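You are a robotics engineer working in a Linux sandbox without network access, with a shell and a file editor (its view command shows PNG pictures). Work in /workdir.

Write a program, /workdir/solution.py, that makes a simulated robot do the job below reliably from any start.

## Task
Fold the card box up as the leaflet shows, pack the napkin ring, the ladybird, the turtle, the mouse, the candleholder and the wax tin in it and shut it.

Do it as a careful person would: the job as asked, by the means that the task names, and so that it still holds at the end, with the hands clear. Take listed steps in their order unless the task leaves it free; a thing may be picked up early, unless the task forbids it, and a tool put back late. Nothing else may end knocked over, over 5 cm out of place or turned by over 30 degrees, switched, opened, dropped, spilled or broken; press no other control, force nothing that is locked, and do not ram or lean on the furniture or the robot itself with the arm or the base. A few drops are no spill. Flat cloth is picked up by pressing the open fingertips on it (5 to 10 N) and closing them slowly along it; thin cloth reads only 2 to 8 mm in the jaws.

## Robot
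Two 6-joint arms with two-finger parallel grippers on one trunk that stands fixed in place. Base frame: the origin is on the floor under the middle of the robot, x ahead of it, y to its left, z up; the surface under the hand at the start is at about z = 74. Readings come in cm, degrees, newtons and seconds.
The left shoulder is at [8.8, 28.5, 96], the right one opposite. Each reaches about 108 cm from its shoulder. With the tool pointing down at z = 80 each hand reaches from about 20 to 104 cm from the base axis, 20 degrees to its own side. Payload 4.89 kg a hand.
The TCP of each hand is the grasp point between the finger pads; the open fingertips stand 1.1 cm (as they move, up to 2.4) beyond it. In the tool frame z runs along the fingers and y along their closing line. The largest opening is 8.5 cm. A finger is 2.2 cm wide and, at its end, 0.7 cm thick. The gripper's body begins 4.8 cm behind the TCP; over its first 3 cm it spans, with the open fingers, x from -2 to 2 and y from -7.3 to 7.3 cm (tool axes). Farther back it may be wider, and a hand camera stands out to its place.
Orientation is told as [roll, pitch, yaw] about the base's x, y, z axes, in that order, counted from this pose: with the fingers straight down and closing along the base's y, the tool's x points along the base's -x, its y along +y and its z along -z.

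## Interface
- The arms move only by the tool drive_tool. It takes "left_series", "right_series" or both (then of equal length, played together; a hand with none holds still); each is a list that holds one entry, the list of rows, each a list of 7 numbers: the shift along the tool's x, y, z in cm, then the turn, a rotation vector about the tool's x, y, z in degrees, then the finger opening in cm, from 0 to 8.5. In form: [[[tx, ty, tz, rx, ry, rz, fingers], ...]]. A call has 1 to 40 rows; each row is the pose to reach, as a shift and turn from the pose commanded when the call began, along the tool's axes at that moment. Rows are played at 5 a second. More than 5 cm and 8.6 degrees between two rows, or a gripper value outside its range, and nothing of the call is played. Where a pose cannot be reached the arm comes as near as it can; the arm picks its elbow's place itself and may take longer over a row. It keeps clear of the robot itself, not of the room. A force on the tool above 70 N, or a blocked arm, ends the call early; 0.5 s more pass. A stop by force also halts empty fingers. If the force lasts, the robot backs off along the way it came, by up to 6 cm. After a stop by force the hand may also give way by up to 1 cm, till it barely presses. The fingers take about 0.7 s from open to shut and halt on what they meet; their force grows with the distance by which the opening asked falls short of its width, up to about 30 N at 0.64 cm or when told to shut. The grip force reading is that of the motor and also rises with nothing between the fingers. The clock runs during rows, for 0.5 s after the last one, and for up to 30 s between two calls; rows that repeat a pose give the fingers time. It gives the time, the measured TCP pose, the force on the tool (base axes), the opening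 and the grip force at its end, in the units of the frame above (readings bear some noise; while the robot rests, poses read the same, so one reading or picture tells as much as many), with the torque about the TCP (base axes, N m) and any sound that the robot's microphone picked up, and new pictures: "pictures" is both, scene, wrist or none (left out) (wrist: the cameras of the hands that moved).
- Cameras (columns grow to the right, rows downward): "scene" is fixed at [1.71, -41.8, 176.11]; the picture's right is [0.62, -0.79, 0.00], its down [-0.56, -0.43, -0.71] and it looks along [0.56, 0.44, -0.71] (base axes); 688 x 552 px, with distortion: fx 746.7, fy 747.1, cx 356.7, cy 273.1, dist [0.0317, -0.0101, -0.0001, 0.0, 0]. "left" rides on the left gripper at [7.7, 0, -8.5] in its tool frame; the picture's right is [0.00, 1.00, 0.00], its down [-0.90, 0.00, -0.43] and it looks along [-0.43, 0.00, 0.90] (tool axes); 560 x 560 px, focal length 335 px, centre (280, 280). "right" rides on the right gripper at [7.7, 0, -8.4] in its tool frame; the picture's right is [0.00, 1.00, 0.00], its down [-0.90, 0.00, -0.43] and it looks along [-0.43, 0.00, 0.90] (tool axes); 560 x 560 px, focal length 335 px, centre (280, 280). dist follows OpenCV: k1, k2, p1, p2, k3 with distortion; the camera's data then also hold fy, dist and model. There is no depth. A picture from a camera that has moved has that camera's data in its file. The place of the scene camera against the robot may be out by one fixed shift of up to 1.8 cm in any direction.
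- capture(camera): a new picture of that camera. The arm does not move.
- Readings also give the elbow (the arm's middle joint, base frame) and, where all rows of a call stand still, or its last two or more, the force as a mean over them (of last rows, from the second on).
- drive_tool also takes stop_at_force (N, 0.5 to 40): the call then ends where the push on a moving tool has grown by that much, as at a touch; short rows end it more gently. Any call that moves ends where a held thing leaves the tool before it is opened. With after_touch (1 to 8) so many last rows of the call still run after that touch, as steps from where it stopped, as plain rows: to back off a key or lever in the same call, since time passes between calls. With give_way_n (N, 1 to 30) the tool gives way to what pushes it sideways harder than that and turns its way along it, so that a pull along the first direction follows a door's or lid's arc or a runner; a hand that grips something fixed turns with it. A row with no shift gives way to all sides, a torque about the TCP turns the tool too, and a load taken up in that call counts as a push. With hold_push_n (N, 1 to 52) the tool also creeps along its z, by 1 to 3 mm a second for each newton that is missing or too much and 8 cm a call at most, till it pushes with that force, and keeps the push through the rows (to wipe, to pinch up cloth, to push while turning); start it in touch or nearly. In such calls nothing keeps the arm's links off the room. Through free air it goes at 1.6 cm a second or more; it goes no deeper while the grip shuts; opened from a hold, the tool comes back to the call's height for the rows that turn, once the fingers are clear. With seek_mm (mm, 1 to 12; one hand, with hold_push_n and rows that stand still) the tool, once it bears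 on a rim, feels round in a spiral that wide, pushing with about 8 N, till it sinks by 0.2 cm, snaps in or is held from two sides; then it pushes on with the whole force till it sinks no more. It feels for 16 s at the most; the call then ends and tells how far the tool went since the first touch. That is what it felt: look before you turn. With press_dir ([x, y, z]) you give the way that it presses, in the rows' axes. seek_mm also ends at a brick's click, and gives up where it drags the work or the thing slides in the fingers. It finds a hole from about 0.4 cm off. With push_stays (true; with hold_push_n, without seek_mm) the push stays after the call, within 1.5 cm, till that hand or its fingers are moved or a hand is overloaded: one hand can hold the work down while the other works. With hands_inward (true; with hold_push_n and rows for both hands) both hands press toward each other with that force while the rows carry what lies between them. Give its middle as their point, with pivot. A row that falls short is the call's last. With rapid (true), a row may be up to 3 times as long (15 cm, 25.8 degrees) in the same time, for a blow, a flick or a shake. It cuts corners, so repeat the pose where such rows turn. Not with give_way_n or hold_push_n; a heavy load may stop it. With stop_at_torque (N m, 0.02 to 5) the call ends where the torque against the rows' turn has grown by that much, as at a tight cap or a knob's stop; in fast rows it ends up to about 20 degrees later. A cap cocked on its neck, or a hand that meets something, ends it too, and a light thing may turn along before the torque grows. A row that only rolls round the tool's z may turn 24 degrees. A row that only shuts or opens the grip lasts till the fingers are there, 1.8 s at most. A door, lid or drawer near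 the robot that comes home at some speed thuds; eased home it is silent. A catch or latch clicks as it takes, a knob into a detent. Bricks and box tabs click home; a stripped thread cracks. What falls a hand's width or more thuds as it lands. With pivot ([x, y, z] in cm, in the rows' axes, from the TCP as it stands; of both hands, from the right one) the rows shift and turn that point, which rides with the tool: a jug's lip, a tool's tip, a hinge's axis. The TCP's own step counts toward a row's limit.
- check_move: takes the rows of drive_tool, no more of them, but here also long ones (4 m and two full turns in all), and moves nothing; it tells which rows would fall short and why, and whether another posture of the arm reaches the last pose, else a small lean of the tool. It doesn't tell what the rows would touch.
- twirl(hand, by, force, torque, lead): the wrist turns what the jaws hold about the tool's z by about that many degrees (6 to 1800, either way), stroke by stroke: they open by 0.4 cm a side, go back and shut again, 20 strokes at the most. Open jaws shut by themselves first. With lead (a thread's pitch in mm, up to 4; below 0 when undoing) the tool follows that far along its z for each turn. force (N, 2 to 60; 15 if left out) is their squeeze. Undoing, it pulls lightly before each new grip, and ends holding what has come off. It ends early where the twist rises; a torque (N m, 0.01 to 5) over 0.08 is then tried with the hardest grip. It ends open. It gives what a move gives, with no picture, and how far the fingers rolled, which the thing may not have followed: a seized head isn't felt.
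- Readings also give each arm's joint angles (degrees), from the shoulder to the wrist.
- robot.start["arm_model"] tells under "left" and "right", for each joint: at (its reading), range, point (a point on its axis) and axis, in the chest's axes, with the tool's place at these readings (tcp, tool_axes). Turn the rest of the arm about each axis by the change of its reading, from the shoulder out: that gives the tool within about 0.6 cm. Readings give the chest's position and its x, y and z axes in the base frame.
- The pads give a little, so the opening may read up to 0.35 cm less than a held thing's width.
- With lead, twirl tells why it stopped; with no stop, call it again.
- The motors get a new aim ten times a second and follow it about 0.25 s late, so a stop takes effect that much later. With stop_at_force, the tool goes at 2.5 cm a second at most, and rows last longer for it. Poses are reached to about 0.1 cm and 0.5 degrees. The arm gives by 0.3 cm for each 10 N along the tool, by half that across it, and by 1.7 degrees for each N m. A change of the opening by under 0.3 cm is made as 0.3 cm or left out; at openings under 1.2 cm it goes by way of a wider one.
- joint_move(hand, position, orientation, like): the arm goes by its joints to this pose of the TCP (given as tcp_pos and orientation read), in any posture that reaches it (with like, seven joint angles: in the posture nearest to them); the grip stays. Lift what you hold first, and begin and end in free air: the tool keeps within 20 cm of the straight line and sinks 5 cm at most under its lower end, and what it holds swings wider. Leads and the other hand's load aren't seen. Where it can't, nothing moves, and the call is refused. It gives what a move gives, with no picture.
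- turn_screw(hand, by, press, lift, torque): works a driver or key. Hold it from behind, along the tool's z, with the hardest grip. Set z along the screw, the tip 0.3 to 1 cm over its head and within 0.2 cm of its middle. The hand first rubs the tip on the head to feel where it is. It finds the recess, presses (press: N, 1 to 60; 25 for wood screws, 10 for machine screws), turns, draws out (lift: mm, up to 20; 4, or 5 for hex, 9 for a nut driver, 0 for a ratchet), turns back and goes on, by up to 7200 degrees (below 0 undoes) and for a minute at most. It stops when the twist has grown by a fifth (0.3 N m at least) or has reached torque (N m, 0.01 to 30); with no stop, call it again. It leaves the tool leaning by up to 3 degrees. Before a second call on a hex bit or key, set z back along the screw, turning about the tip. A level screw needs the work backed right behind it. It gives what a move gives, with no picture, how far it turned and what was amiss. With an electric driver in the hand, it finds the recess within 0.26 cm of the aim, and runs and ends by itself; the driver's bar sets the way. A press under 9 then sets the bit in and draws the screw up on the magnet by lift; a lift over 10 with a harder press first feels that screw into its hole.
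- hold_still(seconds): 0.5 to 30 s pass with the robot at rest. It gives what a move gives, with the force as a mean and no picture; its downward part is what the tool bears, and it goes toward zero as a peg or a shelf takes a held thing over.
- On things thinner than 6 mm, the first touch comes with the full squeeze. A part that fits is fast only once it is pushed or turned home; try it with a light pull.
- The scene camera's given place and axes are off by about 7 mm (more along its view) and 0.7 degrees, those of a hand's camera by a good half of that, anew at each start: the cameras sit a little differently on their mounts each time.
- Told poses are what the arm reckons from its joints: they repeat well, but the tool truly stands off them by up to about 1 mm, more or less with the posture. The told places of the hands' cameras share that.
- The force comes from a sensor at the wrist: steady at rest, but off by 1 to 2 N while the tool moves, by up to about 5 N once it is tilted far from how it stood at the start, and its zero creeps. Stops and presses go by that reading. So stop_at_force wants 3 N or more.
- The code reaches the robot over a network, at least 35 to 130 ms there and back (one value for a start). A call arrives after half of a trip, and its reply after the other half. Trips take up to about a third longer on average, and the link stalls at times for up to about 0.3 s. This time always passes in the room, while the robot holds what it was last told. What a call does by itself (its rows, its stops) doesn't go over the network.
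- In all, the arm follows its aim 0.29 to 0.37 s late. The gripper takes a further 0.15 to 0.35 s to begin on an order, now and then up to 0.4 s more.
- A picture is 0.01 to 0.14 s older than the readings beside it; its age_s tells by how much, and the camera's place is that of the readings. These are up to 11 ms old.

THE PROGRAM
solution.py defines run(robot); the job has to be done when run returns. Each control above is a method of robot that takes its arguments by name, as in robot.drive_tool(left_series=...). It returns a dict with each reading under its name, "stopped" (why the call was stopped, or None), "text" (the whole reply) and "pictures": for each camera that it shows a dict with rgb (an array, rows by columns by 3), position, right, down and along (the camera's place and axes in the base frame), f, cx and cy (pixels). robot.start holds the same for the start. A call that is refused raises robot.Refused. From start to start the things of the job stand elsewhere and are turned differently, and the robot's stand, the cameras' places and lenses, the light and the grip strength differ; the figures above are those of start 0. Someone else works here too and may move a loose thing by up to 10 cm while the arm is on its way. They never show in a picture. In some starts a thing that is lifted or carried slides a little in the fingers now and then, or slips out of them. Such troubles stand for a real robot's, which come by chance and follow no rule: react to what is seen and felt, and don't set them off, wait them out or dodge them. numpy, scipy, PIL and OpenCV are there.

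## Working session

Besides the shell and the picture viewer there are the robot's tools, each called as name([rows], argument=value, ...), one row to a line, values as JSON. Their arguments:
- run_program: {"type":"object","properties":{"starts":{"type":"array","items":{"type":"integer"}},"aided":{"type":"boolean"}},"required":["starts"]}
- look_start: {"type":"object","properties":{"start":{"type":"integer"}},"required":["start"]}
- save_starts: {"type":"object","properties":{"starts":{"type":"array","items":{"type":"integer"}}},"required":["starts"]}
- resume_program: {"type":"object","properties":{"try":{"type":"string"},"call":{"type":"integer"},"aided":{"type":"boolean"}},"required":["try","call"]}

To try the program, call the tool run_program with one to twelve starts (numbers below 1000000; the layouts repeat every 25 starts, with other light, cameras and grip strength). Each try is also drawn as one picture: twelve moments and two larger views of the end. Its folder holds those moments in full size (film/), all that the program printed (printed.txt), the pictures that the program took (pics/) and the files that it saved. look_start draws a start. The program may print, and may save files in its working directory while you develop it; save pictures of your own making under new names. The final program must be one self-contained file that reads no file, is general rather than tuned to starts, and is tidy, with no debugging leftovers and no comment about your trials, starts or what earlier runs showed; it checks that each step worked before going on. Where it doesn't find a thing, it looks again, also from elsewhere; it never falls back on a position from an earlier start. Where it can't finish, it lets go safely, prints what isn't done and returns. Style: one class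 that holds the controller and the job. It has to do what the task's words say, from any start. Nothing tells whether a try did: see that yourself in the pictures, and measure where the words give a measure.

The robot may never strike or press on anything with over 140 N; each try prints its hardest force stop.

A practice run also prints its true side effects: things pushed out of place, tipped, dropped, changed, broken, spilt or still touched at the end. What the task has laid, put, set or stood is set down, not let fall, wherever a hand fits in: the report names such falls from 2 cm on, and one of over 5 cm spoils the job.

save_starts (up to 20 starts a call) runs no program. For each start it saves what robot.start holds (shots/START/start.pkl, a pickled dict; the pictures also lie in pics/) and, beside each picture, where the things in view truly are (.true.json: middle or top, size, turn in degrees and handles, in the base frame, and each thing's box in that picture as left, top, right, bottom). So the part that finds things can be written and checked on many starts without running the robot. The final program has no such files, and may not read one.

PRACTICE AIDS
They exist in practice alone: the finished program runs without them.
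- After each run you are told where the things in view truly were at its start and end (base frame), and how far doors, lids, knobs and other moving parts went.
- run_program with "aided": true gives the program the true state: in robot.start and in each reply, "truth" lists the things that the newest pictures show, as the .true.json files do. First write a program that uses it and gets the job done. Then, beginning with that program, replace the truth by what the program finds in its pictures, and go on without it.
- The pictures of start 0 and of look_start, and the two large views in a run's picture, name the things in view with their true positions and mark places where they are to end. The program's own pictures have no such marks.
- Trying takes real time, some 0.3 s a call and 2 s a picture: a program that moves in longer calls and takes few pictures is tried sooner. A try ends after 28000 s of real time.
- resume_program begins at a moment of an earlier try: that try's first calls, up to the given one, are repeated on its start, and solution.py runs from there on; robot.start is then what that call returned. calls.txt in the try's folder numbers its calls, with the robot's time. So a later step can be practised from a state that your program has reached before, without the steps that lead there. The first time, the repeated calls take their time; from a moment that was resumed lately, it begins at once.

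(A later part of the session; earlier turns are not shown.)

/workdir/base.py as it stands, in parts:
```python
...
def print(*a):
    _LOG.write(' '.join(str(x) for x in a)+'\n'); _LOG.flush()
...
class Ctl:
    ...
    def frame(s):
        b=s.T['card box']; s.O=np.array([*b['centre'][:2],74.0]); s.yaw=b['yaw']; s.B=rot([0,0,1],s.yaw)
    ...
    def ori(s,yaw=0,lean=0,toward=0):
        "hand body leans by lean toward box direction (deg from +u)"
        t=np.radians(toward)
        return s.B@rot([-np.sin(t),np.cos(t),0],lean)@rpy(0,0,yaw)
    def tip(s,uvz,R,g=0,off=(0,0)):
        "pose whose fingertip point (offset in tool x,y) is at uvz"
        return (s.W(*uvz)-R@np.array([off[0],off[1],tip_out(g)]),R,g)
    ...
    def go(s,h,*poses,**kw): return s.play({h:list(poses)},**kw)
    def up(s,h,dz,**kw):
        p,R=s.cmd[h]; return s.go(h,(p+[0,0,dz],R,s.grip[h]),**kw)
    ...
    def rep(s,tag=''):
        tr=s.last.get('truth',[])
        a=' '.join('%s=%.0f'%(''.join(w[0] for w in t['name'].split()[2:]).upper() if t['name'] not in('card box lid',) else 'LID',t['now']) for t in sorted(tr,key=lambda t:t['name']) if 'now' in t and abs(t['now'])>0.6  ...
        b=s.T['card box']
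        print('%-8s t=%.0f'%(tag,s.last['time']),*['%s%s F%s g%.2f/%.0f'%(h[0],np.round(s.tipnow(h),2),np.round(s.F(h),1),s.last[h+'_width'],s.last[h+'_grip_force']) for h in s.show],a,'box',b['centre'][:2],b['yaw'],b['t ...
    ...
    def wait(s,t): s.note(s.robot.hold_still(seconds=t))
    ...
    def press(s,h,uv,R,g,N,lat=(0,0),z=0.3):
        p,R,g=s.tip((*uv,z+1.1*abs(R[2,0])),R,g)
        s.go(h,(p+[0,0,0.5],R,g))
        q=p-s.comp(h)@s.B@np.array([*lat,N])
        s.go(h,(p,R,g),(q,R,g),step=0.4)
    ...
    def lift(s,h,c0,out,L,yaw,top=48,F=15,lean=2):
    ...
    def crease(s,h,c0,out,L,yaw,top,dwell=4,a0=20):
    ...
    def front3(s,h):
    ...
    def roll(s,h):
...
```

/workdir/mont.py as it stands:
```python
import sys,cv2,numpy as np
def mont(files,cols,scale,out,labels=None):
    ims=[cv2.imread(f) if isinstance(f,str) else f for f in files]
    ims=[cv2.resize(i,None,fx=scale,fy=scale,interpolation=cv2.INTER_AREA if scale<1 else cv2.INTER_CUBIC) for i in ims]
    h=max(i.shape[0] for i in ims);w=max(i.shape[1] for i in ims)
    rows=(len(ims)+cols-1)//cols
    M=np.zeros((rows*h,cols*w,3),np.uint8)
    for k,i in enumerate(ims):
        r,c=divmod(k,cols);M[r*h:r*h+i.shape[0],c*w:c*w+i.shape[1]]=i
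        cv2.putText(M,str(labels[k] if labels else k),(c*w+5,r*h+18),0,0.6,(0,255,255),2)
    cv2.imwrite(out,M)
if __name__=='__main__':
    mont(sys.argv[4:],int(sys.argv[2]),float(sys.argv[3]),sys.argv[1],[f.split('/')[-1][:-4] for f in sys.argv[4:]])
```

```bash
cd /workdir && ./L 300 | sed 's/box \[[^]]*\]//'
```

```text
/workdir/runs/031_start3
push 0   t=48 l[14.48  2.51  0.09] F[16.4  1.7  7.3] g0.00/32 LFE=-30 LS=89  -6.0 
l8 12 3  t=51 l[14.42  2.53  0.74] F[11.8  1.3 -1.3] g0.00/32 LFE=-30 LS=89 RS=8  -6.0 
l16 13 5 t=53 l[14.22  2.56  1.35] F[14.2  1.3 -1.3] g0.00/32 LFE=-30 LS=89 RS=16  -6.0 
l26 13 6 t=55 l[13.92  2.58  2.06] F[14.4  1.5  0.8] g0.00/33 LFE=-30 LS=89 RS=25  -6.0 
l37 13 5 t=57 l[13.4   2.59  2.85] F[13.8  1.6  3.9] g0.00/33 LFE=-30 LS=89 RS=36  -6.0 
l48 14 5 t=59 l[12.83  2.6   3.48] F[13.3  1.9  6.9] g0.00/32 LFE=-30 LS=89 RS=47  -6.0 
rel      t=61 l[16.18  2.55  2.06] F[-0.  -0.5  0.1] g0.00/32 LFE=-30 LS=89 RS=19  -6.0 
c40      t=64 l[14.16  2.56  1.69] F[ 8.7 -0.6  1.9] g0.00/32 LFE=-30 LS=89 RS=41  -6.0 
c60      t=66 l[12.93  2.5   2.59] F[ 8.  -0.4  4. ] g0.00/32 LFE=-30 LS=89 RS=60  -6.0 
c90      t=68 l[10.45  2.5   3.11] F[4.3 0.2 0.6] g0.00/32 LFE=-30 LS=89 RS=92  -6.0 
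c130     t=71 l[7.21 2.48 3.21] F[3.1 0.1 0.3] g0.00/32 LFE=-30 LS=89 RS=132  -6.0 
c165     t=74 l[6.28 2.51 2.21] F[ 8.1 -1.4 15.9] g0.00/32 LFE=-30 LS=89 RBE=-33 RFE=-33 RS=149  -6.0 
dwell    t=78 l[6.04 2.5  1.69] F[ 3.4 -0.7  8.3] g0.00/32 LFE=-30 LS=89 RBE=-69 RFE=-69 RS=158  -6.0 
rel      t=81 l[11.63  2.53  7.82] F[-0.3 -0.4 -0.8] g0.00/32 LFE=-30 LS=89 RBE=-36 RFE=-36 RS=91  -6.0 
top      t=96 l[6.64 5.67 1.  ] F[-0.5  0.6  0.5] g0.00/32 LFE=-30 LS=89 RBE=166 RFE=-36 RS=88  -4.0 
rel      t=99 l[ 6.77 11.27  8.01] F[-0.3 -0.1 -1.1] g0.00/33 LFE=-30 LS=89 RBE=95 RFE=-36 RS=88  -4.0 
top      t=109 l[-6.62  5.66  1.02] F[ 0.9 -0.4  1. ] g0.00/32 LBE=152 LFE=-29 LS=88 RFE=-36 RS=88  -5.0 
rel      t=111 l[-6.76 11.26  8.02] F[-0.3 -0.3 -1.1] g0.00/33 LBE=86 LFE=-29 LS=87 RFE=-36 RS=88  -5.0 
top      t=134 r[-6.41 -5.84  1.02] F[ 0.4 -1.   0.2] g0.00/36 LFE=154 LS=85 RS=88  -5.0 
rel      t=136 r[ -6.82 -11.29   7.98] F[-0.3  0.5 -0.8] g0.00/36 LFE=88 LS=85 RS=88  -5.0 
SHORT right [-0.5  -0.05  7.04]  cm and 0.0 degrees)
right joints allow a turn about the tool's z of: [150.0, -200.0]
chest position: [-0.07, -0.01, 96.0]
chest axes: [[1.0, 0.0, 0.0009], [0.0, 1.0, 0.0002], [-0.0009, -0.0002, 1.0]]
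top      t=146 r[ 6.4  -5.92  0.93] F[-0.3 -0.   0.6] g0.00/36 LS=85 RFE=152 RS=88  -5.0 
rel      t=148 r[  6.81 -11.32   7.92] F[ 0.6 -0.2 -0.8] g0.00/37 LS=85 RFE=86 RS=88  -5.0 
push 1   t=154 r[  0.   -19.15  -0.01] F[ -0.8 -12.7   4.5] g0.00/36 LS=85 RFE=86 RS=88  -5.0 
l8 10 2  t=156 r[ -0.03 -18.98   0.7 ] F[ -0.3 -10.4  -0.2] g0.00/35 FW=2 IW=2 LS=85 RFE=86 RS=88 WT=2  -5.0 
l16 10 1 t=158 r[ -0.02 -18.75   1.54] F[  0.4 -10.3   1.4] g0.00/36 FW=3 IW=6 LS=85 RFE=86 RS=88 WT=6  -5.0 
l26 13 3 t=160 r[ -0.02 -18.45   2.27] F[  0.5 -12.9   2.8] g0.00/36 FW=3 IW=11 LS=85 RFE=86 RS=88 WT=11  -5.0 
l37 12 5 t=162 r[ -0.02 -18.02   2.92] F[ -0.4 -12.8   3.6] g0.00/36 FW=2 IW=15 LS=85 RFE=86 RS=88 WT=16  -5.0 
l55 12 4 t=164 r[ -0.04 -16.89   3.99] F[  1.7 -10.4   7.4] g0.00/36 IW=16 LS=85 RFE=86 RS=88 WT=37  -5.0 
rel      t=166 r[  0.09 -21.25   1.94] F[0.1 0.3 0.3] g0.00/36 IW=2 LS=85 RFE=86 RS=88 WT=14  -5.0 
find 0.30 t=170 r[  0.06 -19.78   0.17] F[-2.2 -8.   1.7] g0.00/36 IW=3 LS=85 RFE=86 RS=88 WT=15  -5.0 
up       t=175 r[  0.03 -13.79   6.49] F[ 0.1 -2.9  1.7] g0.00/36 FW=32 IW=14 LFE=88 RFE=86 RS=88 WT=50  -5.0 
up       t=177 r[  0.06 -11.59   7.27] F[ 1.1 -2.5  1. ] g0.00/36 FW=48 IW=13 LFE=88 RFE=86 RS=88 WT=51  -5.0 
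up       t=178 r[ -0.   -10.1    7.83] F[-0.9 -2.   0.8] g1.43/0 FW=67 IW=11 LFE=88 RFE=87 RS=88 WT=47  -5.0 
up       t=180 r[ 0.04 -8.84  7.63] F[-0.9 -1.6  1.5] g2.99/0 FW=83 IW=10 LFE=89 RFE=89 RS=88 WT=44  -5.0 
up       t=181 r[ 0.02 -8.25  7.02] F[-1.  -1.4  3.7] g4.59/0 FW=90 IW=10 LFE=93 RFE=90 RS=88 WT=49  -5.0 
up       t=183 r[ 0.02 -7.38  5.44] F[ 3.  -1.   4.4] g4.62/1 FW=90 IW=13 LFE=95 RFE=90 RS=88 WT=73  -5.0 
roll10   t=185 r[-0.04 -6.7   4.08] F[ 1.8 -0.9  3.6] g5.20/0 FW=90 IW=12 LFE=94 RFE=90 RS=89 WT=89  -5.0 
roll25   t=187 r[-0.04 -6.56  3.19] F[0.8 1.8 4.8] g4.96/2 FW=90 IW=16 LFE=93 RFE=90 RS=90 WT=98  -5.0 
roll40   t=188 r[-0.06 -6.89  2.37] F[ 0.8 -0.3  8.2] g4.25/4 FW=90 IW=39 LFE=92 RFE=90 RS=90 WT=98  -5.0 
roll52   t=191 r[-0.09 -7.09  1.44] F[-0.1  2.5 -0.4] g3.43/1 FW=90 IW=47 LFE=90 RFE=90 RS=90 WT=97  -5.0 
roll62   t=192 r[-0.05 -7.45  1.26] F[0.2 0.4 2.2] g2.79/3 FW=90 IW=55 LFE=90 RFE=90 RS=90 WT=98  -5.0 
roll70   t=194 r[-0.07 -7.67  1.16] F[0.5 2.2 2.2] g2.45/2 FW=89 IW=60 LFE=90 RFE=90 RS=90 WT=97  -5.0 
shut     t=195 r[ 0.02 -8.23  1.29] F[-0.1  3.5  0.4] g2.24/19 FW=89 IW=68 LFE=90 RFE=90 RS=90 WT=92  -5.0 
shut     t=198 r[ 0.02 -8.33  1.55] F[ 0.1 -0.5 -0.1] g1.84/22 FW=89 IW=85 LFE=90 RFE=90 RS=90 WT=81  -5.0 1
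shut     t=199 r[ 0.01 -8.46  1.48] F[ 1.3 -2.8 -1.4] g0.92/25 FW=90 IW=109 LFE=90 RFE=90 RS=90 WT=71  -5.0 
open     t=201 r[ 0.02 -8.35  1.71] F[0.8 0.3 0. ] g3.03/0 FW=90 IW=100 LFE=90 RFE=90 RS=90 WT=79  -5.0 
up       t=202 r[ 0.01 -8.34  7.97] F[-0.3  0.2 -0.2] g3.03/0 FW=90 IW=100 LFE=90 RFE=90 RS=90 WT=79  -5.0 
end      t=203 r[ -4.02 -14.03  15.98] F[-0.   0.2  0.1] g8.53/0 FW=90 IW=99 LS=90 RS=90 WT=80  -5.0 
```

```bash
cd /workdir && tail -12 runs/031_start3/calls.txt | cut -c1-200; ls runs/031_start3 runs/031_start3/pics; grep -n -i -E "click|sound" -r runs/031_start3/*.txt | head
```

```text
81 186.7 s drive_tool
82 188.0 s drive_tool
83 189.9 s drive_tool
84 190.8 s drive_tool
85 192.4 s drive_tool
86 193.9 s drive_tool
87 195.4 s drive_tool
88 197.7 s drive_tool
89 199.2 s drive_tool
90 200.8 s drive_tool
91 201.9 s drive_tool
92 203.2 s drive_tool
runs/031_start3:
calls.txt
data.pkl
film
film.png
log.txt
pics
printed.txt
solution.py

runs/031_start3/pics:
118_right.json
118_right.png
```

View /workdir/runs/031_start3/film.png

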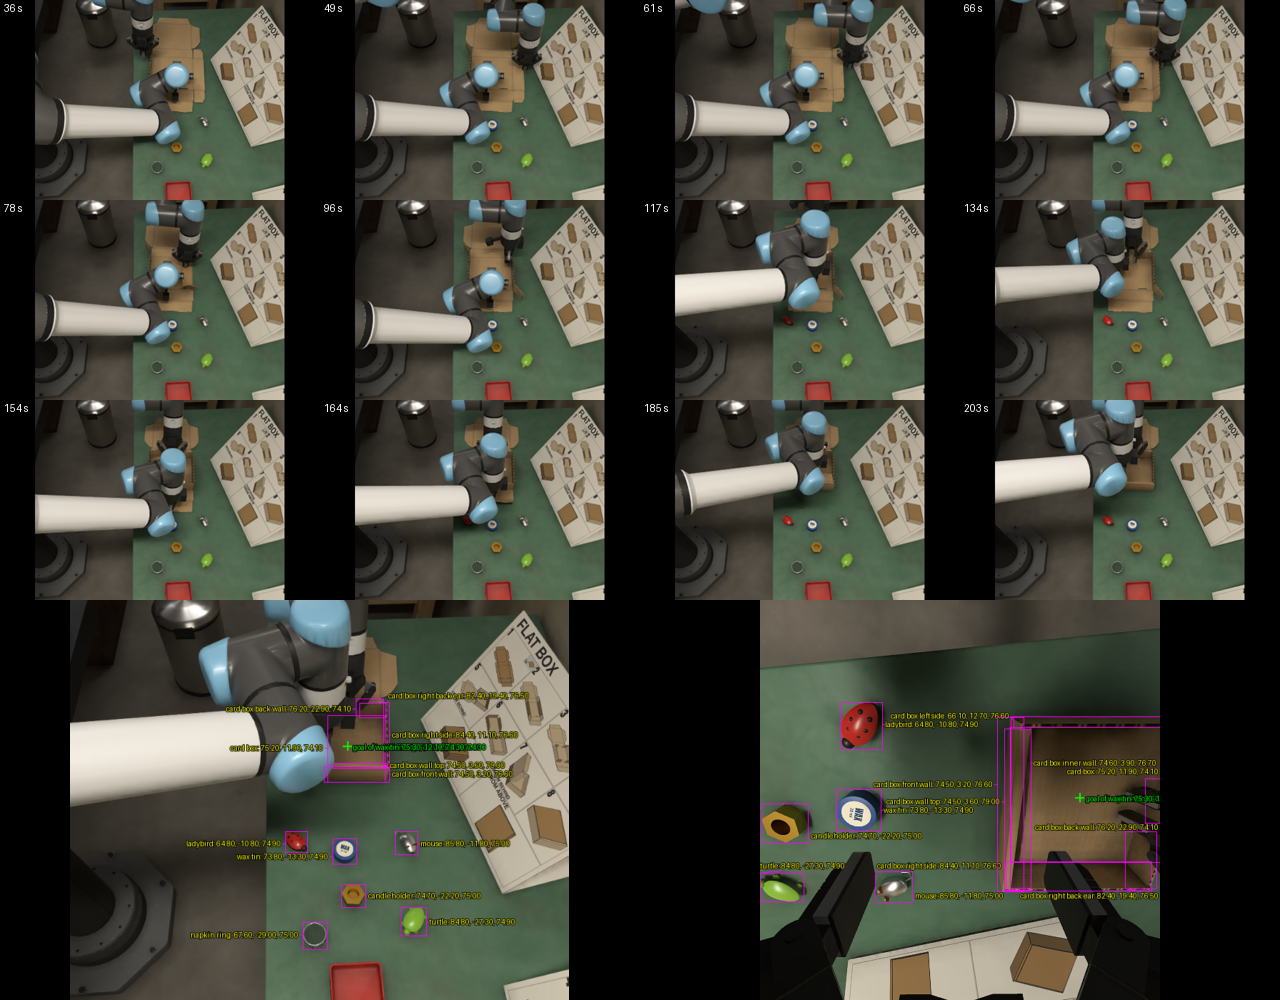

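```bash
cd /workdir
cat base.py > solution.py; cat >> solution.py <<'E'
def run(robot):
    c=Ctl(robot); c.frame(); c.show=['right']; c.grip={'left':2,'right':1.8}
    h='right'; R=c.ori(0)
    for g,z in ((1.3,1.5),(0.9,1.3)):
        p,_,_=c.tip((0,-8.3,z),R,1.2); r=c.go(h,*[(p,R,g)]*4); c.rep('shut'); print([k for k in r.keys()]); print([l[:150] for l in r['text'].split('\n') if not l.startswith(('left','right','chest','truth'))])
    c.go(h,*[(p,R,3)]*3); c.rep('open')
    c.go(h,c.tip((0,-8.3,7),R,3),c.tip((0,-8.3,7),R,0),c.tip((0,-8.2,6),R,0)); c.rep('up')
    for z in (5.2,4.9,4.6,4.3):
        r=c.go(h,c.tip((0,-8.2,z),R,0),step=0.3); c.rep('press'); print([l[:150] for l in r['text'].split('\n') if not l.startswith(('left','right','chest','truth'))])
    c.wait(2)
    c.go(h,c.tip((0,-8.2,8),R,0)); c.rep('up')
    c.up('left',10); c.go('left',c.tip((0,36,12),c.ori(0)))
    c.go(h,c.tip((0,-4,20),R,8.5),pics='both'); c.rep('end')
E
```

```text
(no output)
```

resume_program(try="031_start3", call=87, aided=true)

```text
start 3: the program ran to its end; ended at 217 s after 13 calls; force stops 0; side effects: none; picture: runs/032_start3/film.png
truly, at the start (base frame, cm): card box middle [75.4, 12.0, 74.1], turned -6.0 degrees; napkin ring middle [67.6, -29.0, 75.0], turned 23.0 degrees; card box inside top [75.4, 12.2, 74.3], turned -6.0 degrees; ladybird middle [64.8, -10.8, 74.9], turned -47.0 degrees; turtle middle [84.8, -27.3, 74.9], turned -127.0 degrees; mouse middle [85.8, -11.8, 75.0], turned 107.0 degrees; candleholder middle [74.7, -22.2, 75.0], turned 144.0 degrees; wax tin middle [73.8, -13.3, 74.9], turned -23.0 degrees; card box left side middle [63.9, 13.1, 74.1], turned to 0.0 degrees (shut 90.0, open 0.0); card box left back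 ear middle [65.0, 24.1, 74.1], turned to 0.0 degrees (shut 90.0, open 0.0); card box left front ear middle [62.8, 1.9, 74.1], turned to -0.0 degrees (shut 90.0, open 0.0); card box left lid wing middle [67.0, 34.9, 74.1], turned to 0.0 degrees (shut 90.0, open 0.0); card box back wall middle [76.5, 23.0, 74.1], turned to -0.0 degrees (shut 90.0, open 0.0); card box lid middle [77.5, 33.5, 74.1], turned to 0.0 degrees (shut 90.0, open 0.0); card box front wall middle [74.3, 1.0, 74.1], turned to -0.0 degrees (shut 90.0, open 0.0); card box wall top middle [74.1, -1.7, 74.1], turned to -0.0 degrees (shut 90.0, open 0.0)
truly, at the end (base frame, cm): card box middle [75.2, 11.4, 74.1], turned -5.0 degrees; napkin ring middle [67.6, -29.0, 75.0], turned 23.0 degrees; card box inside top [75.3, 11.6, 74.3], turned -5.0 degrees; ladybird middle [64.8, -10.8, 74.9], turned -47.0 degrees; turtle middle [84.8, -27.3, 74.9], turned -127.0 degrees; mouse middle [85.8, -11.8, 75.0], turned 107.0 degrees; candleholder middle [74.7, -22.2, 75.0], turned 144.0 degrees; wax tin middle [73.8, -13.3, 74.9], turned -23.0 degrees; card box wall top middle [74.5, 3.1, 79.0], turned to 81.9 degrees (shut 90.0, open 0.0); card box inner wall middle [74.5, 3.5, 76.7], turned to 97.2 degrees (shut 90.0, open 0.0); card box front wall middle [74.5, 2.8, 76.6], turned to 89.5 degrees (shut 90.0, open 0.0); card box left front ear middle [68.3, 3.6, 76.5], turned to 89.6 degrees (shut 90.0, open 0.0); card box lid middle [77.1, 33.0, 74.2], turned to -0.0 degrees (shut 90.0, open 0.0); card box left side middle [66.1, 12.2, 76.6], turned to 90.2 degrees (shut 90.0, open 0.0); card box right side middle [84.4, 10.6, 76.6], turned to 90.0 degrees (shut 90.0, open 0.0); card box left lid wing middle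 [66.6, 34.2, 74.2], turned to 0.1 degrees (shut 90.0, open 0.0)
truly, parts that move: card box left side turns from 90 (shut) to 0 (open) degrees: 0 at the start, 0 to 90.2 on the way, 90.2 at the end; card box left back ear turns from 90 (shut) to 0 (open) degrees: 0 at the start, -29.5 to 152.1 on the way, 86.2 at the end; card box left front ear turns from 90 (shut) to 0 (open) degrees: -0 at the start, -29.5 to 153.5 on the way, 89.6 at the end; card box left lid wing turns from 90 (shut) to 0 (open) degrees: 0 at the start, 0 to 0.1 on the way, 0.1 at the end; card box back wall turns from 90 (shut) to 0 (open) degrees: -0 at the start, -0 to 1 on the way, 0 at the end; card box lid turns from 90 (shut) to 0 (open) degrees: 0 at the start, -0.2 to 0 on the way, -0 at the end; card box front wall turns from 90 (shut) to 0 (open) degrees: -0 at the start, -0.1 to 90.5 on the way, 89.5 at the end; card box wall top turns from 90 (shut) to 0 (open) degrees: -0 at the start, -0 to 98.4 on the way, 81.9 at the end
```

```bash
cd /workdir && ./L 300 | sed 's/box \[[^]]*\]//'; ls runs/032*/pics
```

```text
/workdir/runs/032_start3
shut     t=198 r[-0.04 -8.42  1.56] F[ 0.3 -0.9  0.9] g1.84/22 BW=1 FW=89 IW=85 LBE=86 LFE=90 RBE=95 RFE=90 RS=90 WT=81  -5.0 1
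['stopped', 'text', 'time', 'left_tcp_pos', 'left_orientation', 'left_force', 'left_mean force', 'left_torque', 'left_width', 'left_grip_force', 'left_joint angles', 'left_elbow', 'right_tcp_pos', 'right_orientation', 'right_force', 'right_mean force', 'right_torque', 'right_width', 'right_grip_forc
['time: 197.7']
shut     t=201 r[-0.03 -8.47  1.37] F[ 0.3  0.1 -0.6] g0.99/3 FW=90 IW=98 LBE=86 LFE=90 RBE=94 RFE=90 RS=90 WT=82  -5.0  heard: click, click
['stopped', 'text', 'time', 'left_tcp_pos', 'left_orientation', 'left_force', 'left_mean force', 'left_torque', 'left_width', 'left_grip_force', 'left_joint angles', 'left_elbow', 'right_tcp_pos', 'right_orientation', 'right_force', 'right_mean force', 'right_torque', 'right_width', 'right_grip_forc
['time: 200.6', 'heard: click, click']
open     t=202 r[-0.04 -8.47  1.49] F[-0.1  0.3  0.1] g2.99/0 FW=90 IW=98 LBE=86 LFE=90 RBE=94 RFE=90 RS=90 WT=82  -5.0 
up       t=204 r[-0.07 -8.25  6.12] F[-0.  -0.8 -0.3] g0.00/36 FW=90 IW=98 LBE=86 LFE=90 RBE=94 RFE=90 RS=90 WT=82  -5.0 
press    t=205 r[-0.08 -8.25  5.31] F[0.3 0.1 0.2] g0.00/37 FW=90 IW=98 LBE=86 LFE=90 RBE=94 RFE=90 RS=90 WT=82  -5.0 
['time: 205.1']
press    t=206 r[-0.08 -8.25  5.16] F[-0.9  0.   3.1] g0.00/35 FW=90 IW=98 LBE=86 LFE=90 RBE=94 RFE=90 RS=90 WT=82  -5.0 
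['time: 206.0']
press    t=207 r[-0.08 -8.24  5.14] F[-2.2 -1.   9.3] g0.00/35 FW=90 IW=98 LBE=86 LFE=90 RBE=94 RFE=90 RS=90 WT=82  -5.0 
['time: 206.8']
press    t=208 r[-0.08 -8.25  5.13] F[-3.   0.4 12.9] g0.00/35 FW=90 IW=97 LBE=86 LFE=90 RBE=94 RFE=90 RS=90 WT=82  -5.0 
['time: 207.7']
up       t=211 r[-0.13 -8.31  8.04] F[ 0.4 -0.8 -0.1] g0.00/36 FW=90 IW=97 LBE=86 LFE=90 RBE=94 RFE=90 RS=90 WT=82  -5.0 
end      t=217 r[-0.1  -3.95 20.04] F[ 0.1 -0.6 -0.1] g8.47/0 FW=90 IW=97 LFE=90 LS=90 RS=90 WT=82  -5.0 
128_right.json
128_right.png
128_scene.json
128_scene.png
```

```bash
cd /workdir && tail -7 runs/031_start3/log.txt; tail -3 runs/032_start3/log.txt;  python3 mont.py v/a.png 2 1.0 runs/032_start3/pics/128_right.png runs/032_start3/pics/128_scene.png
```

```text
roll70   t=194 r[-0.07 -7.67  1.16] F[0.5 2.2 2.2] g2.45/2 FW=89 IW=60 LFE=90 RFE=90 RS=90 WT=97 box [75.2, 12.0] -5.0 
shut     t=195 r[ 0.02 -8.23  1.29] F[-0.1  3.5  0.4] g2.24/19 FW=89 IW=68 LFE=90 RFE=90 RS=90 WT=92 box [75.2, 11.6] -5.0 
shut     t=198 r[ 0.02 -8.33  1.55] F[ 0.1 -0.5 -0.1] g1.84/22 FW=89 IW=85 LFE=90 RFE=90 RS=90 WT=81 box [75.3, 11.6] -5.0 1
shut     t=199 r[ 0.01 -8.46  1.48] F[ 1.3 -2.8 -1.4] g0.92/25 FW=90 IW=109 LFE=90 RFE=90 RS=90 WT=71 box [75.3, 11.9] -5.0 
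open     t=201 r[ 0.02 -8.35  1.71] F[0.8 0.3 0. ] g3.03/0 FW=90 IW=100 LFE=90 RFE=90 RS=90 WT=79 box [75.3, 11.9] -5.0 
up       t=202 r[ 0.01 -8.34  7.97] F[-0.3  0.2 -0.2] g3.03/0 FW=90 IW=100 LFE=90 RFE=90 RS=90 WT=79 box [75.3, 11.9] -5.0 
end      t=203 r[ -4.02 -14.03  15.98] F[-0.   0.2  0.1] g8.53/0 FW=90 IW=99 LS=90 RS=90 WT=80 box [75.2, 11.9] -5.0 
['time: 207.7']
up       t=211 r[-0.13 -8.31  8.04] F[ 0.4 -0.8 -0.1] g0.00/36 FW=90 IW=97 LBE=86 LFE=90 RBE=94 RFE=90 RS=90 WT=82 box [75.2, 11.4] -5.0 
end      t=217 r[-0.1  -3.95 20.04] F[ 0.1 -0.6 -0.1] g8.47/0 FW=90 IW=97 LFE=90 LS=90 RS=90 WT=82 box [75.2, 11.4] -5.0 
```

View /workdir/v/a.png

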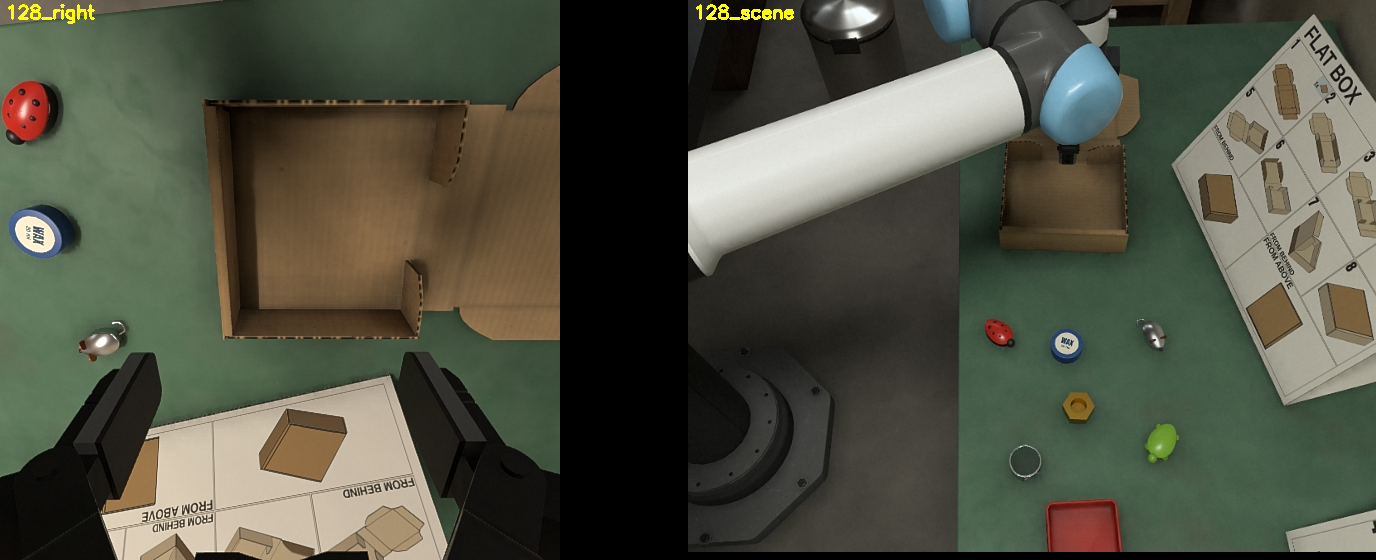

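```bash
cd /workdir && tail -1 runs/032_start3/calls.txt
cat base.py > solution.py; cat >> solution.py <<'E'
def run(robot):
    c=Ctl(robot); c.frame(); c.show=['left']; c.grip={'left':0,'right':8.5}; c.mute=['ear','side','front','inner','top']
    Rr=c.ori(0,35,-90)
    c.go('left',c.tip((-14,30,12),c.ori(-90)))
    c.go('right',c.tip((2,19,10),Rr))
    c.press('right',(2,19),Rr,0,33,(5,0),z=0.6); c.frame(); c.show=H; c.rep('hold'); c.show=['left']
    c.lift('left',(-8.7,23.5),(-1,0),4.05,-90); c.frame()
    c.crease('left',(-8.7,23.5),(-1,0),4.05,-90,160)
    c.up('right',3); c.press('right',(-2,19),Rr,0,33,(-5,0),z=0.6); c.frame()
    c.lift('left',(8.7,23.5),(1,0),4.05,-90); c.frame()
    c.crease('left',(8.7,23.5),(1,0),4.05,-90,160)
    c.go('left',c.tip((0,35,9),c.ori(0)))
    c.up('right',3); c.press('right',(0,20),Rr,0,33,(0,-5),z=0.6); c.frame()
    c.lift('left',(0,29.76),(0,1),4.05,0); c.frame()
    c.crease('left',(0,29.76),(0,1),4.05,0,174)
    c.up('right',10); c.go('right',c.tip((0,-8.3,10),Rr))
    c.go('left',c.tip((0,22,20),c.ori(0),8.5),pics='both'); c.rep('end')
E
```

```text
100 217.3 s drive_tool
```

resume_program(try="032_start3", call=100, aided=true)

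```text
start 3: the program ran to its end; ended at 356 s after 67 calls; force stops 0; side effects: none; picture: runs/033_start3/film.png
truly, at the start (base frame, cm): card box middle [75.4, 12.0, 74.1], turned -6.0 degrees; napkin ring middle [67.6, -29.0, 75.0], turned 23.0 degrees; card box inside top [75.4, 12.2, 74.3], turned -6.0 degrees; ladybird middle [64.8, -10.8, 74.9], turned -47.0 degrees; turtle middle [84.8, -27.3, 74.9], turned -127.0 degrees; mouse middle [85.8, -11.8, 75.0], turned 107.0 degrees; candleholder middle [74.7, -22.2, 75.0], turned 144.0 degrees; wax tin middle [73.8, -13.3, 74.9], turned -23.0 degrees; card box left side middle [63.9, 13.1, 74.1], turned to 0.0 degrees (shut 90.0, open 0.0); card box left back ear middle [65.0, 24.1, 74.1], turned to 0.0 degrees (shut 90.0, open 0.0); card box left front ear middle [62.8, 1.9, 74.1], turned to -0.0 degrees (shut 90.0, open 0.0); card box left lid wing middle [67.0, 34.9, 74.1], turned to 0.0 degrees (shut 90.0, open 0.0); card box back wall middle [76.5, 23.0, 74.1], turned to -0.0 degrees (shut 90.0, open 0.0); card box lid middle [77.5, 33.5, 74.1], turned to 0.0 degrees (shut 90.0, open 0.0); card box front wall middle [74.3, 1.0, 74.1], turned to -0.0 degrees (shut 90.0, open 0.0); card box wall top middle [74.1, -1.7, 74.1], turned to -0.0 degrees (shut 90.0, open 0.0)
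truly, at the end (base frame, cm): card box middle [74.9, 11.3, 74.2], turned -5.0 degrees; napkin ring middle [67.6, -29.0, 75.0], turned 23.0 degrees; card box inside top [74.9, 11.5, 74.3], turned -5.0 degrees; turtle middle [84.8, -27.3, 74.9], turned -127.0 degrees; mouse middle [85.8, -11.8, 75.0], turned 107.0 degrees; candleholder middle [74.7, -22.2, 75.0], turned 144.0 degrees; wax tin middle [73.8, -13.3, 74.9], turned -23.0 degrees; card box wall top middle [74.2, 3.0, 79.0], turned to 82.0 degrees (shut 90.0, open 0.0); card box inner wall middle [74.2, 3.4, 76.7], turned to 97.0 degrees (shut 90.0, open 0.0); card box front wall middle [74.2, 2.7, 76.6], turned to 89.5 degrees (shut 90.0, open 0.0); card box left front ear middle [68.0, 3.6, 76.5], turned to 89.6 degrees (shut 90.0, open 0.0); card box right side middle [84.0, 10.5, 76.6], turned to 89.9 degrees (shut 90.0, open 0.0); card box left side middle [65.8, 12.1, 76.6], turned to 90.1 degrees (shut 90.0, open 0.0); card box lid flap middle [77.4, 40.6, 76.1], turned to 100.6 degrees (shut 90.0, open 0.0); card box right lid wing middle [85.4, 32.5, 76.0], turned to 92.4 degrees (shut 90.0, open 0.0); card box lid middle [76.8, 32.9, 74.1], turned to 0.0 degrees (shut 90.0, open 0.0)
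truly, parts that move: card box left side turns from 90 (shut) to 0 (open) degrees: 0 at the start, 0 to 90.2 on the way, 90.1 at the end; card box left back ear turns from 90 (shut) to 0 (open) degrees: 0 at the start, 0 to 86.4 on the way, 86.1 at the end; card box left front ear turns from 90 (shut) to 0 (open) degrees: -0 at the start, -0 to 89.6 on the way, 89.6 at the end; card box left lid wing turns from 90 (shut) to 0 (open) degrees: 0 at the start, 0 to 158.5 on the way, 92 at the end; card box back wall turns from 90 (shut) to 0 (open) degrees: -0 at the start, -0.2 to 1 on the way, -0.1 at the end; card box lid turns from 90 (shut) to 0 (open) degrees: 0 at the start, 0 to 0.2 on the way, 0 at the end; card box front wall turns from 90 (shut) to 0 (open) degrees: -0 at the start, -0 to 89.6 on the way, 89.5 at the end; card box wall top turns from 90 (shut) to 0 (open) degrees: -0 at the start, -0 to 92.5 on the way, 82 at the end
```

```bash
cd /workdir && ./L 300 ; ls runs/033*/pics; tail -1 runs/033*/calls.txt
```

```text
/workdir/runs/033_start3
hold     t=226 l[-14.09  29.94  12.1 ] F[-0.1 -0.3 -0.5] g0.00/33 r[ 1.94 18.98  0.4 ] F[ 3.5 -3.3 31. ] g0.00/33  box [75.3, 11.4] -5.0 
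push 0   t=231 l[-13.13  23.47   0.05] F[-14.    0.4   3.8] g0.00/34  box [75.2, 11.4] -5.0 
l8 12 4  t=234 l[-13.08  23.47   0.59] F[-12.2   0.6  -2.3] g0.00/34 LLW=8 box [75.2, 11.4] -5.0 
l16 13 7 t=236 l[-12.93  23.51   1.04] F[-14.4   0.7  -2.8] g0.00/33 LLW=15 box [75.2, 11.4] -5.0 
l26 13 7 t=238 l[-12.69  23.52   1.64] F[-14.5   1.4  -0.5] g0.00/34 LLW=24 box [75.2, 11.4] -5.0 
l37 14 7 t=240 l[-12.27  23.54   2.3 ] F[-15.1   3.5   2.9] g0.00/34 LLW=35 box [75.2, 11.4] -5.0 
l48 14 7 t=241 l[-11.83  23.54   2.81] F[-14.3   3.7   5.7] g0.00/34 LLW=45 box [75.2, 11.4] -5.0 
rel      t=244 l[-14.99  23.42   2.04] F[ 0.  -0.4 -0.3] g0.00/34 LLW=18 box [75.2, 11.4] -5.0 
c40      t=247 l[-13.23  23.43   0.92] F[-13.4   0.9   3.9] g0.00/34 LLW=31 box [75.2, 11.4] -5.0 
c60      t=249 l[-12.15  23.39   1.93] F[-11.4   0.2   6.4] g0.00/33 LLW=55 box [75.2, 11.4] -5.0 
c90      t=252 l[-9.92 23.38  2.35] F[-4.3  0.7  0.6] g0.00/33 LLW=89 box [75.2, 11.4] -5.0 
c130     t=254 l[-7.23 23.43  2.52] F[-4.2  0.1  0.5] g0.00/34 LLW=130 box [75.2, 11.4] -5.0 
c160     t=257 l[-6.28 23.4   1.34] F[-2.7  0.5  3.2] g0.00/34 LLW=158 box [75.2, 11.4] -5.0 
dwell    t=262 l[-6.27 23.4   1.32] F[-2.1  0.2  2.9] g0.00/34 LLW=158 box [75.2, 11.4] -5.0 
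rel      t=264 l[-11.24  23.45   7.02] F[-0.1 -0.4 -0.8] g0.00/34 LLW=92 box [75.2, 11.4] -5.0 
push 1   t=274 l[13.29 23.45  0.09] F[17.  -0.3  4.3] g0.00/34 LLW=92 box [75.0, 11.4] -5.0 
l8 12 3  t=277 l[13.29 23.46  0.56] F[12.2  0.1 -1.6] g0.00/34 LLW=92 RLW=7 box [75.0, 11.4] -5.0 
l16 14 6 t=279 l[13.11 23.51  1.09] F[15.1  0.3 -2.1] g0.00/34 LLW=92 RLW=15 box [75.0, 11.4] -5.0 
l26 13 6 t=281 l[12.86 23.51  1.76] F[13.8 -0.3  0.3] g0.00/34 LLW=92 RLW=26 box [75.0, 11.4] -5.0 
l37 14 6 t=282 l[12.45 23.52  2.36] F[15.3 -0.2  3.6] g0.00/34 LLW=92 RLW=36 box [75.0, 11.4] -5.0 
l48 14 6 t=284 l[11.98 23.51  2.9 ] F[13.7 -0.6  6.1] g0.00/33 LLW=92 RLW=47 box [75.0, 11.4] -5.0 
rel      t=286 l[14.95 23.41  2.06] F[ 0.  -0.4 -0.2] g0.00/34 LLW=92 RLW=20 box [75.0, 11.4] -5.0 
c40      t=289 l[13.25 23.43  1.25] F[11.8 -2.3  3.7] g0.00/34 LLW=92 RLW=38 box [75.0, 11.4] -5.0 
c60      t=291 l[12.16 23.49  2.1 ] F[ 9.2 -1.4  5.2] g0.00/33 LLW=92 RLW=60 box [75.0, 11.4] -5.0 
c90      t=294 l[10.04 23.44  2.43] F[ 4.7 -0.4  0.7] g0.00/34 LLW=92 RLW=92 box [75.0, 11.4] -5.0 
c130     t=296 l[ 7.24 23.46  2.69] F[ 3.  -0.3  1.7] g0.00/34 LLW=92 RLW=131 box [75.0, 11.4] -5.0 
c160     t=299 l[ 6.3  23.47  1.46] F[ 1.3 -0.9  3.4] g0.00/34 LLW=92 RLW=158 box [75.0, 11.4] -5.0 
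dwell    t=304 l[ 6.29 23.48  1.42] F[ 1.1 -0.8  3.3] g0.00/33 LLW=92 RLW=159 box [75.0, 11.4] -5.0 
rel      t=306 l[11.18 23.47  7.  ] F[ 0.1 -0.5 -0.7] g0.00/34 LLW=92 RLW=92 box [75.0, 11.4] -5.0 
push 1   t=318 l[ 0.   34.24  0.08] F[-0.5 16.1  5.4] g0.00/33 LLW=92 RLW=92 box [75.0, 11.3] -5.0 
l8 13 3  t=321 l[-0.01 34.21  0.59] F[-1.1 13.3 -1.4] g0.00/33 LLW=92 RLW=92 box [75.0, 11.3] -5.0 
l16 15 5 t=323 l[ 0.   34.08  1.15] F[ 1.9 15.4 -0.7] g0.00/33 LLW=92 RLW=92 box [75.0, 11.3] -5.0 
l26 13 5 t=325 l[ 0.01 33.82  1.78] F[ 0.4 14.1  1.4] g0.00/34 LLW=92 RLW=92 box [75.0, 11.3] -5.0 
l37 13 5 t=326 l[-0.02 33.39  2.46] F[ 0.2 13.7  4. ] g0.00/34 LLW=92 RLW=92 box [75.0, 11.3] -5.0 
l48 13 5 t=328 l[-0.01 32.97  2.92] F[ 1.5 12.3  6.3] g0.00/33 LLW=92 RLW=92 box [75.0, 11.3] -5.0 
rel      t=330 l[ 0.   35.95  1.93] F[ 0.  -0.1 -0.4] g0.00/33 LLW=92 RLW=92 box [75.0, 11.3] -5.0 
c40      t=333 l[-0.06 34.31  1.11] F[-1.  12.   5.4] g0.00/33 LLW=92 RLW=92 box [75.0, 11.3] -5.0 
c60      t=335 l[-0.03 33.05  1.9 ] F[0.7 6.3 3.7] g0.00/33 LLW=92 RLW=92 box [75.0, 11.3] -5.0 
c90      t=338 l[-0.05 30.99  2.23] F[-1.2  3.6  0.8] g0.00/34 LLW=92 RLW=92 box [75.0, 11.3] -5.0 
c130     t=341 l[-0.03 28.24  2.5 ] F[0.  3.  0.4] g0.00/34 LLW=92 RLW=92 box [75.0, 11.3] -5.0 
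c174     t=344 l[ 0.02 27.05  0.73] F[0.3 2.5 5.1] g0.00/33 LLW=92 RLW=92 box [75.0, 11.3] -5.0 
dwell    t=348 l[ 0.01 27.05  0.73] F[0.2 2.4 5.4] g0.00/34 LLW=92 RLW=92 box [75.0, 11.3] -5.0 
rel      t=350 l[-0.02 32.2   7.02] F[ 0.4 -0.3 -0.7] g0.00/34 LLW=92 RLW=92 box [75.0, 11.3] -5.0 
end      t=356 l[ 0.03 21.96 19.93] F[ 0.2 -0.6 -0.6] g8.47/0 LF=101 RLW=92 box [74.9, 11.3] -5.0 
130_right.json
130_right.png
130_scene.json
130_scene.png
205_left.json
205_left.png
205_scene.json
205_scene.png
167 355.6 s drive_tool
```

```bash
cd /workdir
cat base.py > solution.py; cat >> solution.py <<'E'
def run(robot):
    c=Ctl(robot); c.frame(); c.show=H; c.grip={'left':8.5,'right':0}; c.mute=['side','front','inner','top']
    Rr=c.ori(0,40,-90)
    c.go('right',c.tip((0,-8.4,7),Rr))
    c.press('right',(0,-8.4),Rr,0,15,(0,0),z=5.4); c.frame(); c.rep('hold')
    def G(a,g,back=0):
        A=np.radians(a); M=np.array([[np.cos(A),-np.sin(A)],[np.sin(A),np.cos(A)]])
        v,z=np.array([8.65,0.15])+M@(np.array([21.11,0])+(1.8+back)*np.array([-np.sin(0.17),np.cos(0.17)]))
        p,R,_=c.tip((0,v,z),c.ori(0,a+10,-90),0); return p,R,g
    h='left'
    c.go(h,G(0,3,5),G(0,3),*[G(0,0)]*5,step=2); c.rep('pinch'); c.show=['left']
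    for a in (10,25,40,50):
        c.go(h,*[G(x,0) for x in np.linspace(a-10,a,5)[1:]]); c.rep('a%d'%a)
    c.wait(2)
    c.go(h,*[G(x,0) for x in np.linspace(50,22,8)]); c.rep('back')
    c.go(h,*[G(22,3)]*4,G(22,3,6)); c.rep('rel')
    R=c.ori(0,45,90)
    c.go(h,c.tip((0,32,16),c.ori(0)),c.tip((0,32,6),R),c.tip((0,26.5,3),R),pics='wrist'); c.rep('under')
    def P(a):
        A=np.radians(a); er=np.array([np.cos(A),np.sin(A)]); et=np.array([np.sin(A),-np.cos(A)])
        if a<=90: q=np.array([8.65,0.15])+18*er+0.6*et
        else: q=np.array([8.65,4.97])+13.18*er+0.6*et
        return c.tip((0,*q),R)
    a0=12
    for a in (30,50,70,90,110,130,145):
        c.go(h,*[P(x) for x in np.linspace(a0,a,7)[1:]]); c.rep('p%d'%a); a0=a
    c.up('right',1); c.go('right',c.tip((0,-16,9),Rr)); c.rep('free')
    for a in (155,162,166,170,174,178,181,183):
        c.go(h,*[P(x) for x in np.linspace(a0,a,5)[1:]]); c.rep('p%d'%a); a0=a
    c.wait(4); c.rep('dwell')
    c.up(h,0.7); c.rep('up'); c.up(h,2); c.rep('up'); c.up(h,8); c.wait(3); c.rep('up')
    c.go('right',c.tip((0,-24,19),Rr))
    c.go('left',c.tip((0,0,24),c.ori(0),8.5),pics='both'); c.rep('end')
E
```

```text
(no output)
```

resume_program(try="033_start3", call=167, aided=true)

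```text
start 3: the program ran to its end; ended at 422 s after 36 calls; force stops 0; side effects: none; picture: runs/034_start3/film.png
truly, at the start (base frame, cm): card box middle [75.4, 12.0, 74.1], turned -6.0 degrees; napkin ring middle [67.6, -29.0, 75.0], turned 23.0 degrees; card box inside top [75.4, 12.2, 74.3], turned -6.0 degrees; ladybird middle [64.8, -10.8, 74.9], turned -47.0 degrees; turtle middle [84.8, -27.3, 74.9], turned -127.0 degrees; mouse middle [85.8, -11.8, 75.0], turned 107.0 degrees; candleholder middle [74.7, -22.2, 75.0], turned 144.0 degrees; wax tin middle [73.8, -13.3, 74.9], turned -23.0 degrees; card box left side middle [63.9, 13.1, 74.1], turned to 0.0 degrees (shut 90.0, open 0.0); card box left back ear middle [65.0, 24.1, 74.1], turned to 0.0 degrees (shut 90.0, open 0.0); card box left front ear middle [62.8, 1.9, 74.1], turned to -0.0 degrees (shut 90.0, open 0.0); card box left lid wing middle [67.0, 34.9, 74.1], turned to 0.0 degrees (shut 90.0, open 0.0); card box back wall middle [76.5, 23.0, 74.1], turned to -0.0 degrees (shut 90.0, open 0.0); card box lid middle [77.5, 33.5, 74.1], turned to 0.0 degrees (shut 90.0, open 0.0); card box front wall middle [74.3, 1.0, 74.1], turned to -0.0 degrees (shut 90.0, open 0.0); card box wall top middle [74.1, -1.7, 74.1], turned to -0.0 degrees (shut 90.0, open 0.0)
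truly, at the end (base frame, cm): card box middle [74.7, 11.4, 74.1], turned -5.0 degrees; napkin ring middle [67.6, -29.0, 75.0], turned 23.0 degrees; ladybird middle [64.8, -10.8, 74.9], turned -47.0 degrees; turtle middle [84.8, -27.3, 74.9], turned -127.0 degrees; mouse middle [85.8, -11.8, 75.0], turned 107.0 degrees; candleholder middle [74.7, -22.2, 75.0], turned 144.0 degrees; wax tin middle [73.8, -13.3, 74.9], turned -23.0 degrees; card box lid middle [75.1, 15.1, 79.6], turned to 117.4 degrees (shut 90.0, open 0.0); card box lid flap middle [74.4, 7.2, 79.3], turned to 100.4 degrees (shut 90.0, open 0.0); card box wall top middle [74.0, 3.1, 79.1], turned to 72.0 degrees (shut 90.0, open 0.0); card box right lid wing middle [83.1, 13.8, 77.9], turned to 107.8 degrees (shut 90.0, open 0.0); card box left lid wing middle [66.9, 15.2, 77.9], turned to 107.7 degrees (shut 90.0, open 0.0); card box inner wall middle [74.0, 3.5, 76.8], turned to 106.8 degrees (shut 90.0, open 0.0); card box front wall middle [74.0, 2.8, 76.6], turned to 89.8 degrees (shut 90.0, open 0.0); card box right side middle [83.9, 10.6, 76.6], turned to 88.0 degrees (shut 90.0, open 0.0); card box left side middle [65.5, 12.3, 76.6], turned to 88.0 degrees (shut 90.0, open 0.0)
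truly, parts that move: card box left side turns from 90 (shut) to 0 (open) degrees: 0 at the start, 0 to 90.2 on the way, 88 at the end; card box left back ear turns from 90 (shut) to 0 (open) degrees: 0 at the start, 0 to 86.1 on the way, 86.1 at the end; card box left front ear turns from 90 (shut) to 0 (open) degrees: -0 at the start, -0 to 90.9 on the way, 90.1 at the end; card box left lid wing turns from 90 (shut) to 0 (open) degrees: 0 at the start, 0 to 158.5 on the way, 107.7 at the end; card box back wall turns from 90 (shut) to 0 (open) degrees: -0 at the start, -0.2 to -0 on the way, -0.1 at the end; card box lid turns from 90 (shut) to 0 (open) degrees: 0 at the start, 0 to 119 on the way, 117.4 at the end; card box front wall turns from 90 (shut) to 0 (open) degrees: -0 at the start, -0 to 90.6 on the way, 89.8 at the end; card box wall top turns from 90 (shut) to 0 (open) degrees: -0 at the start, -0 to 83 on the way, 72 at the end
```

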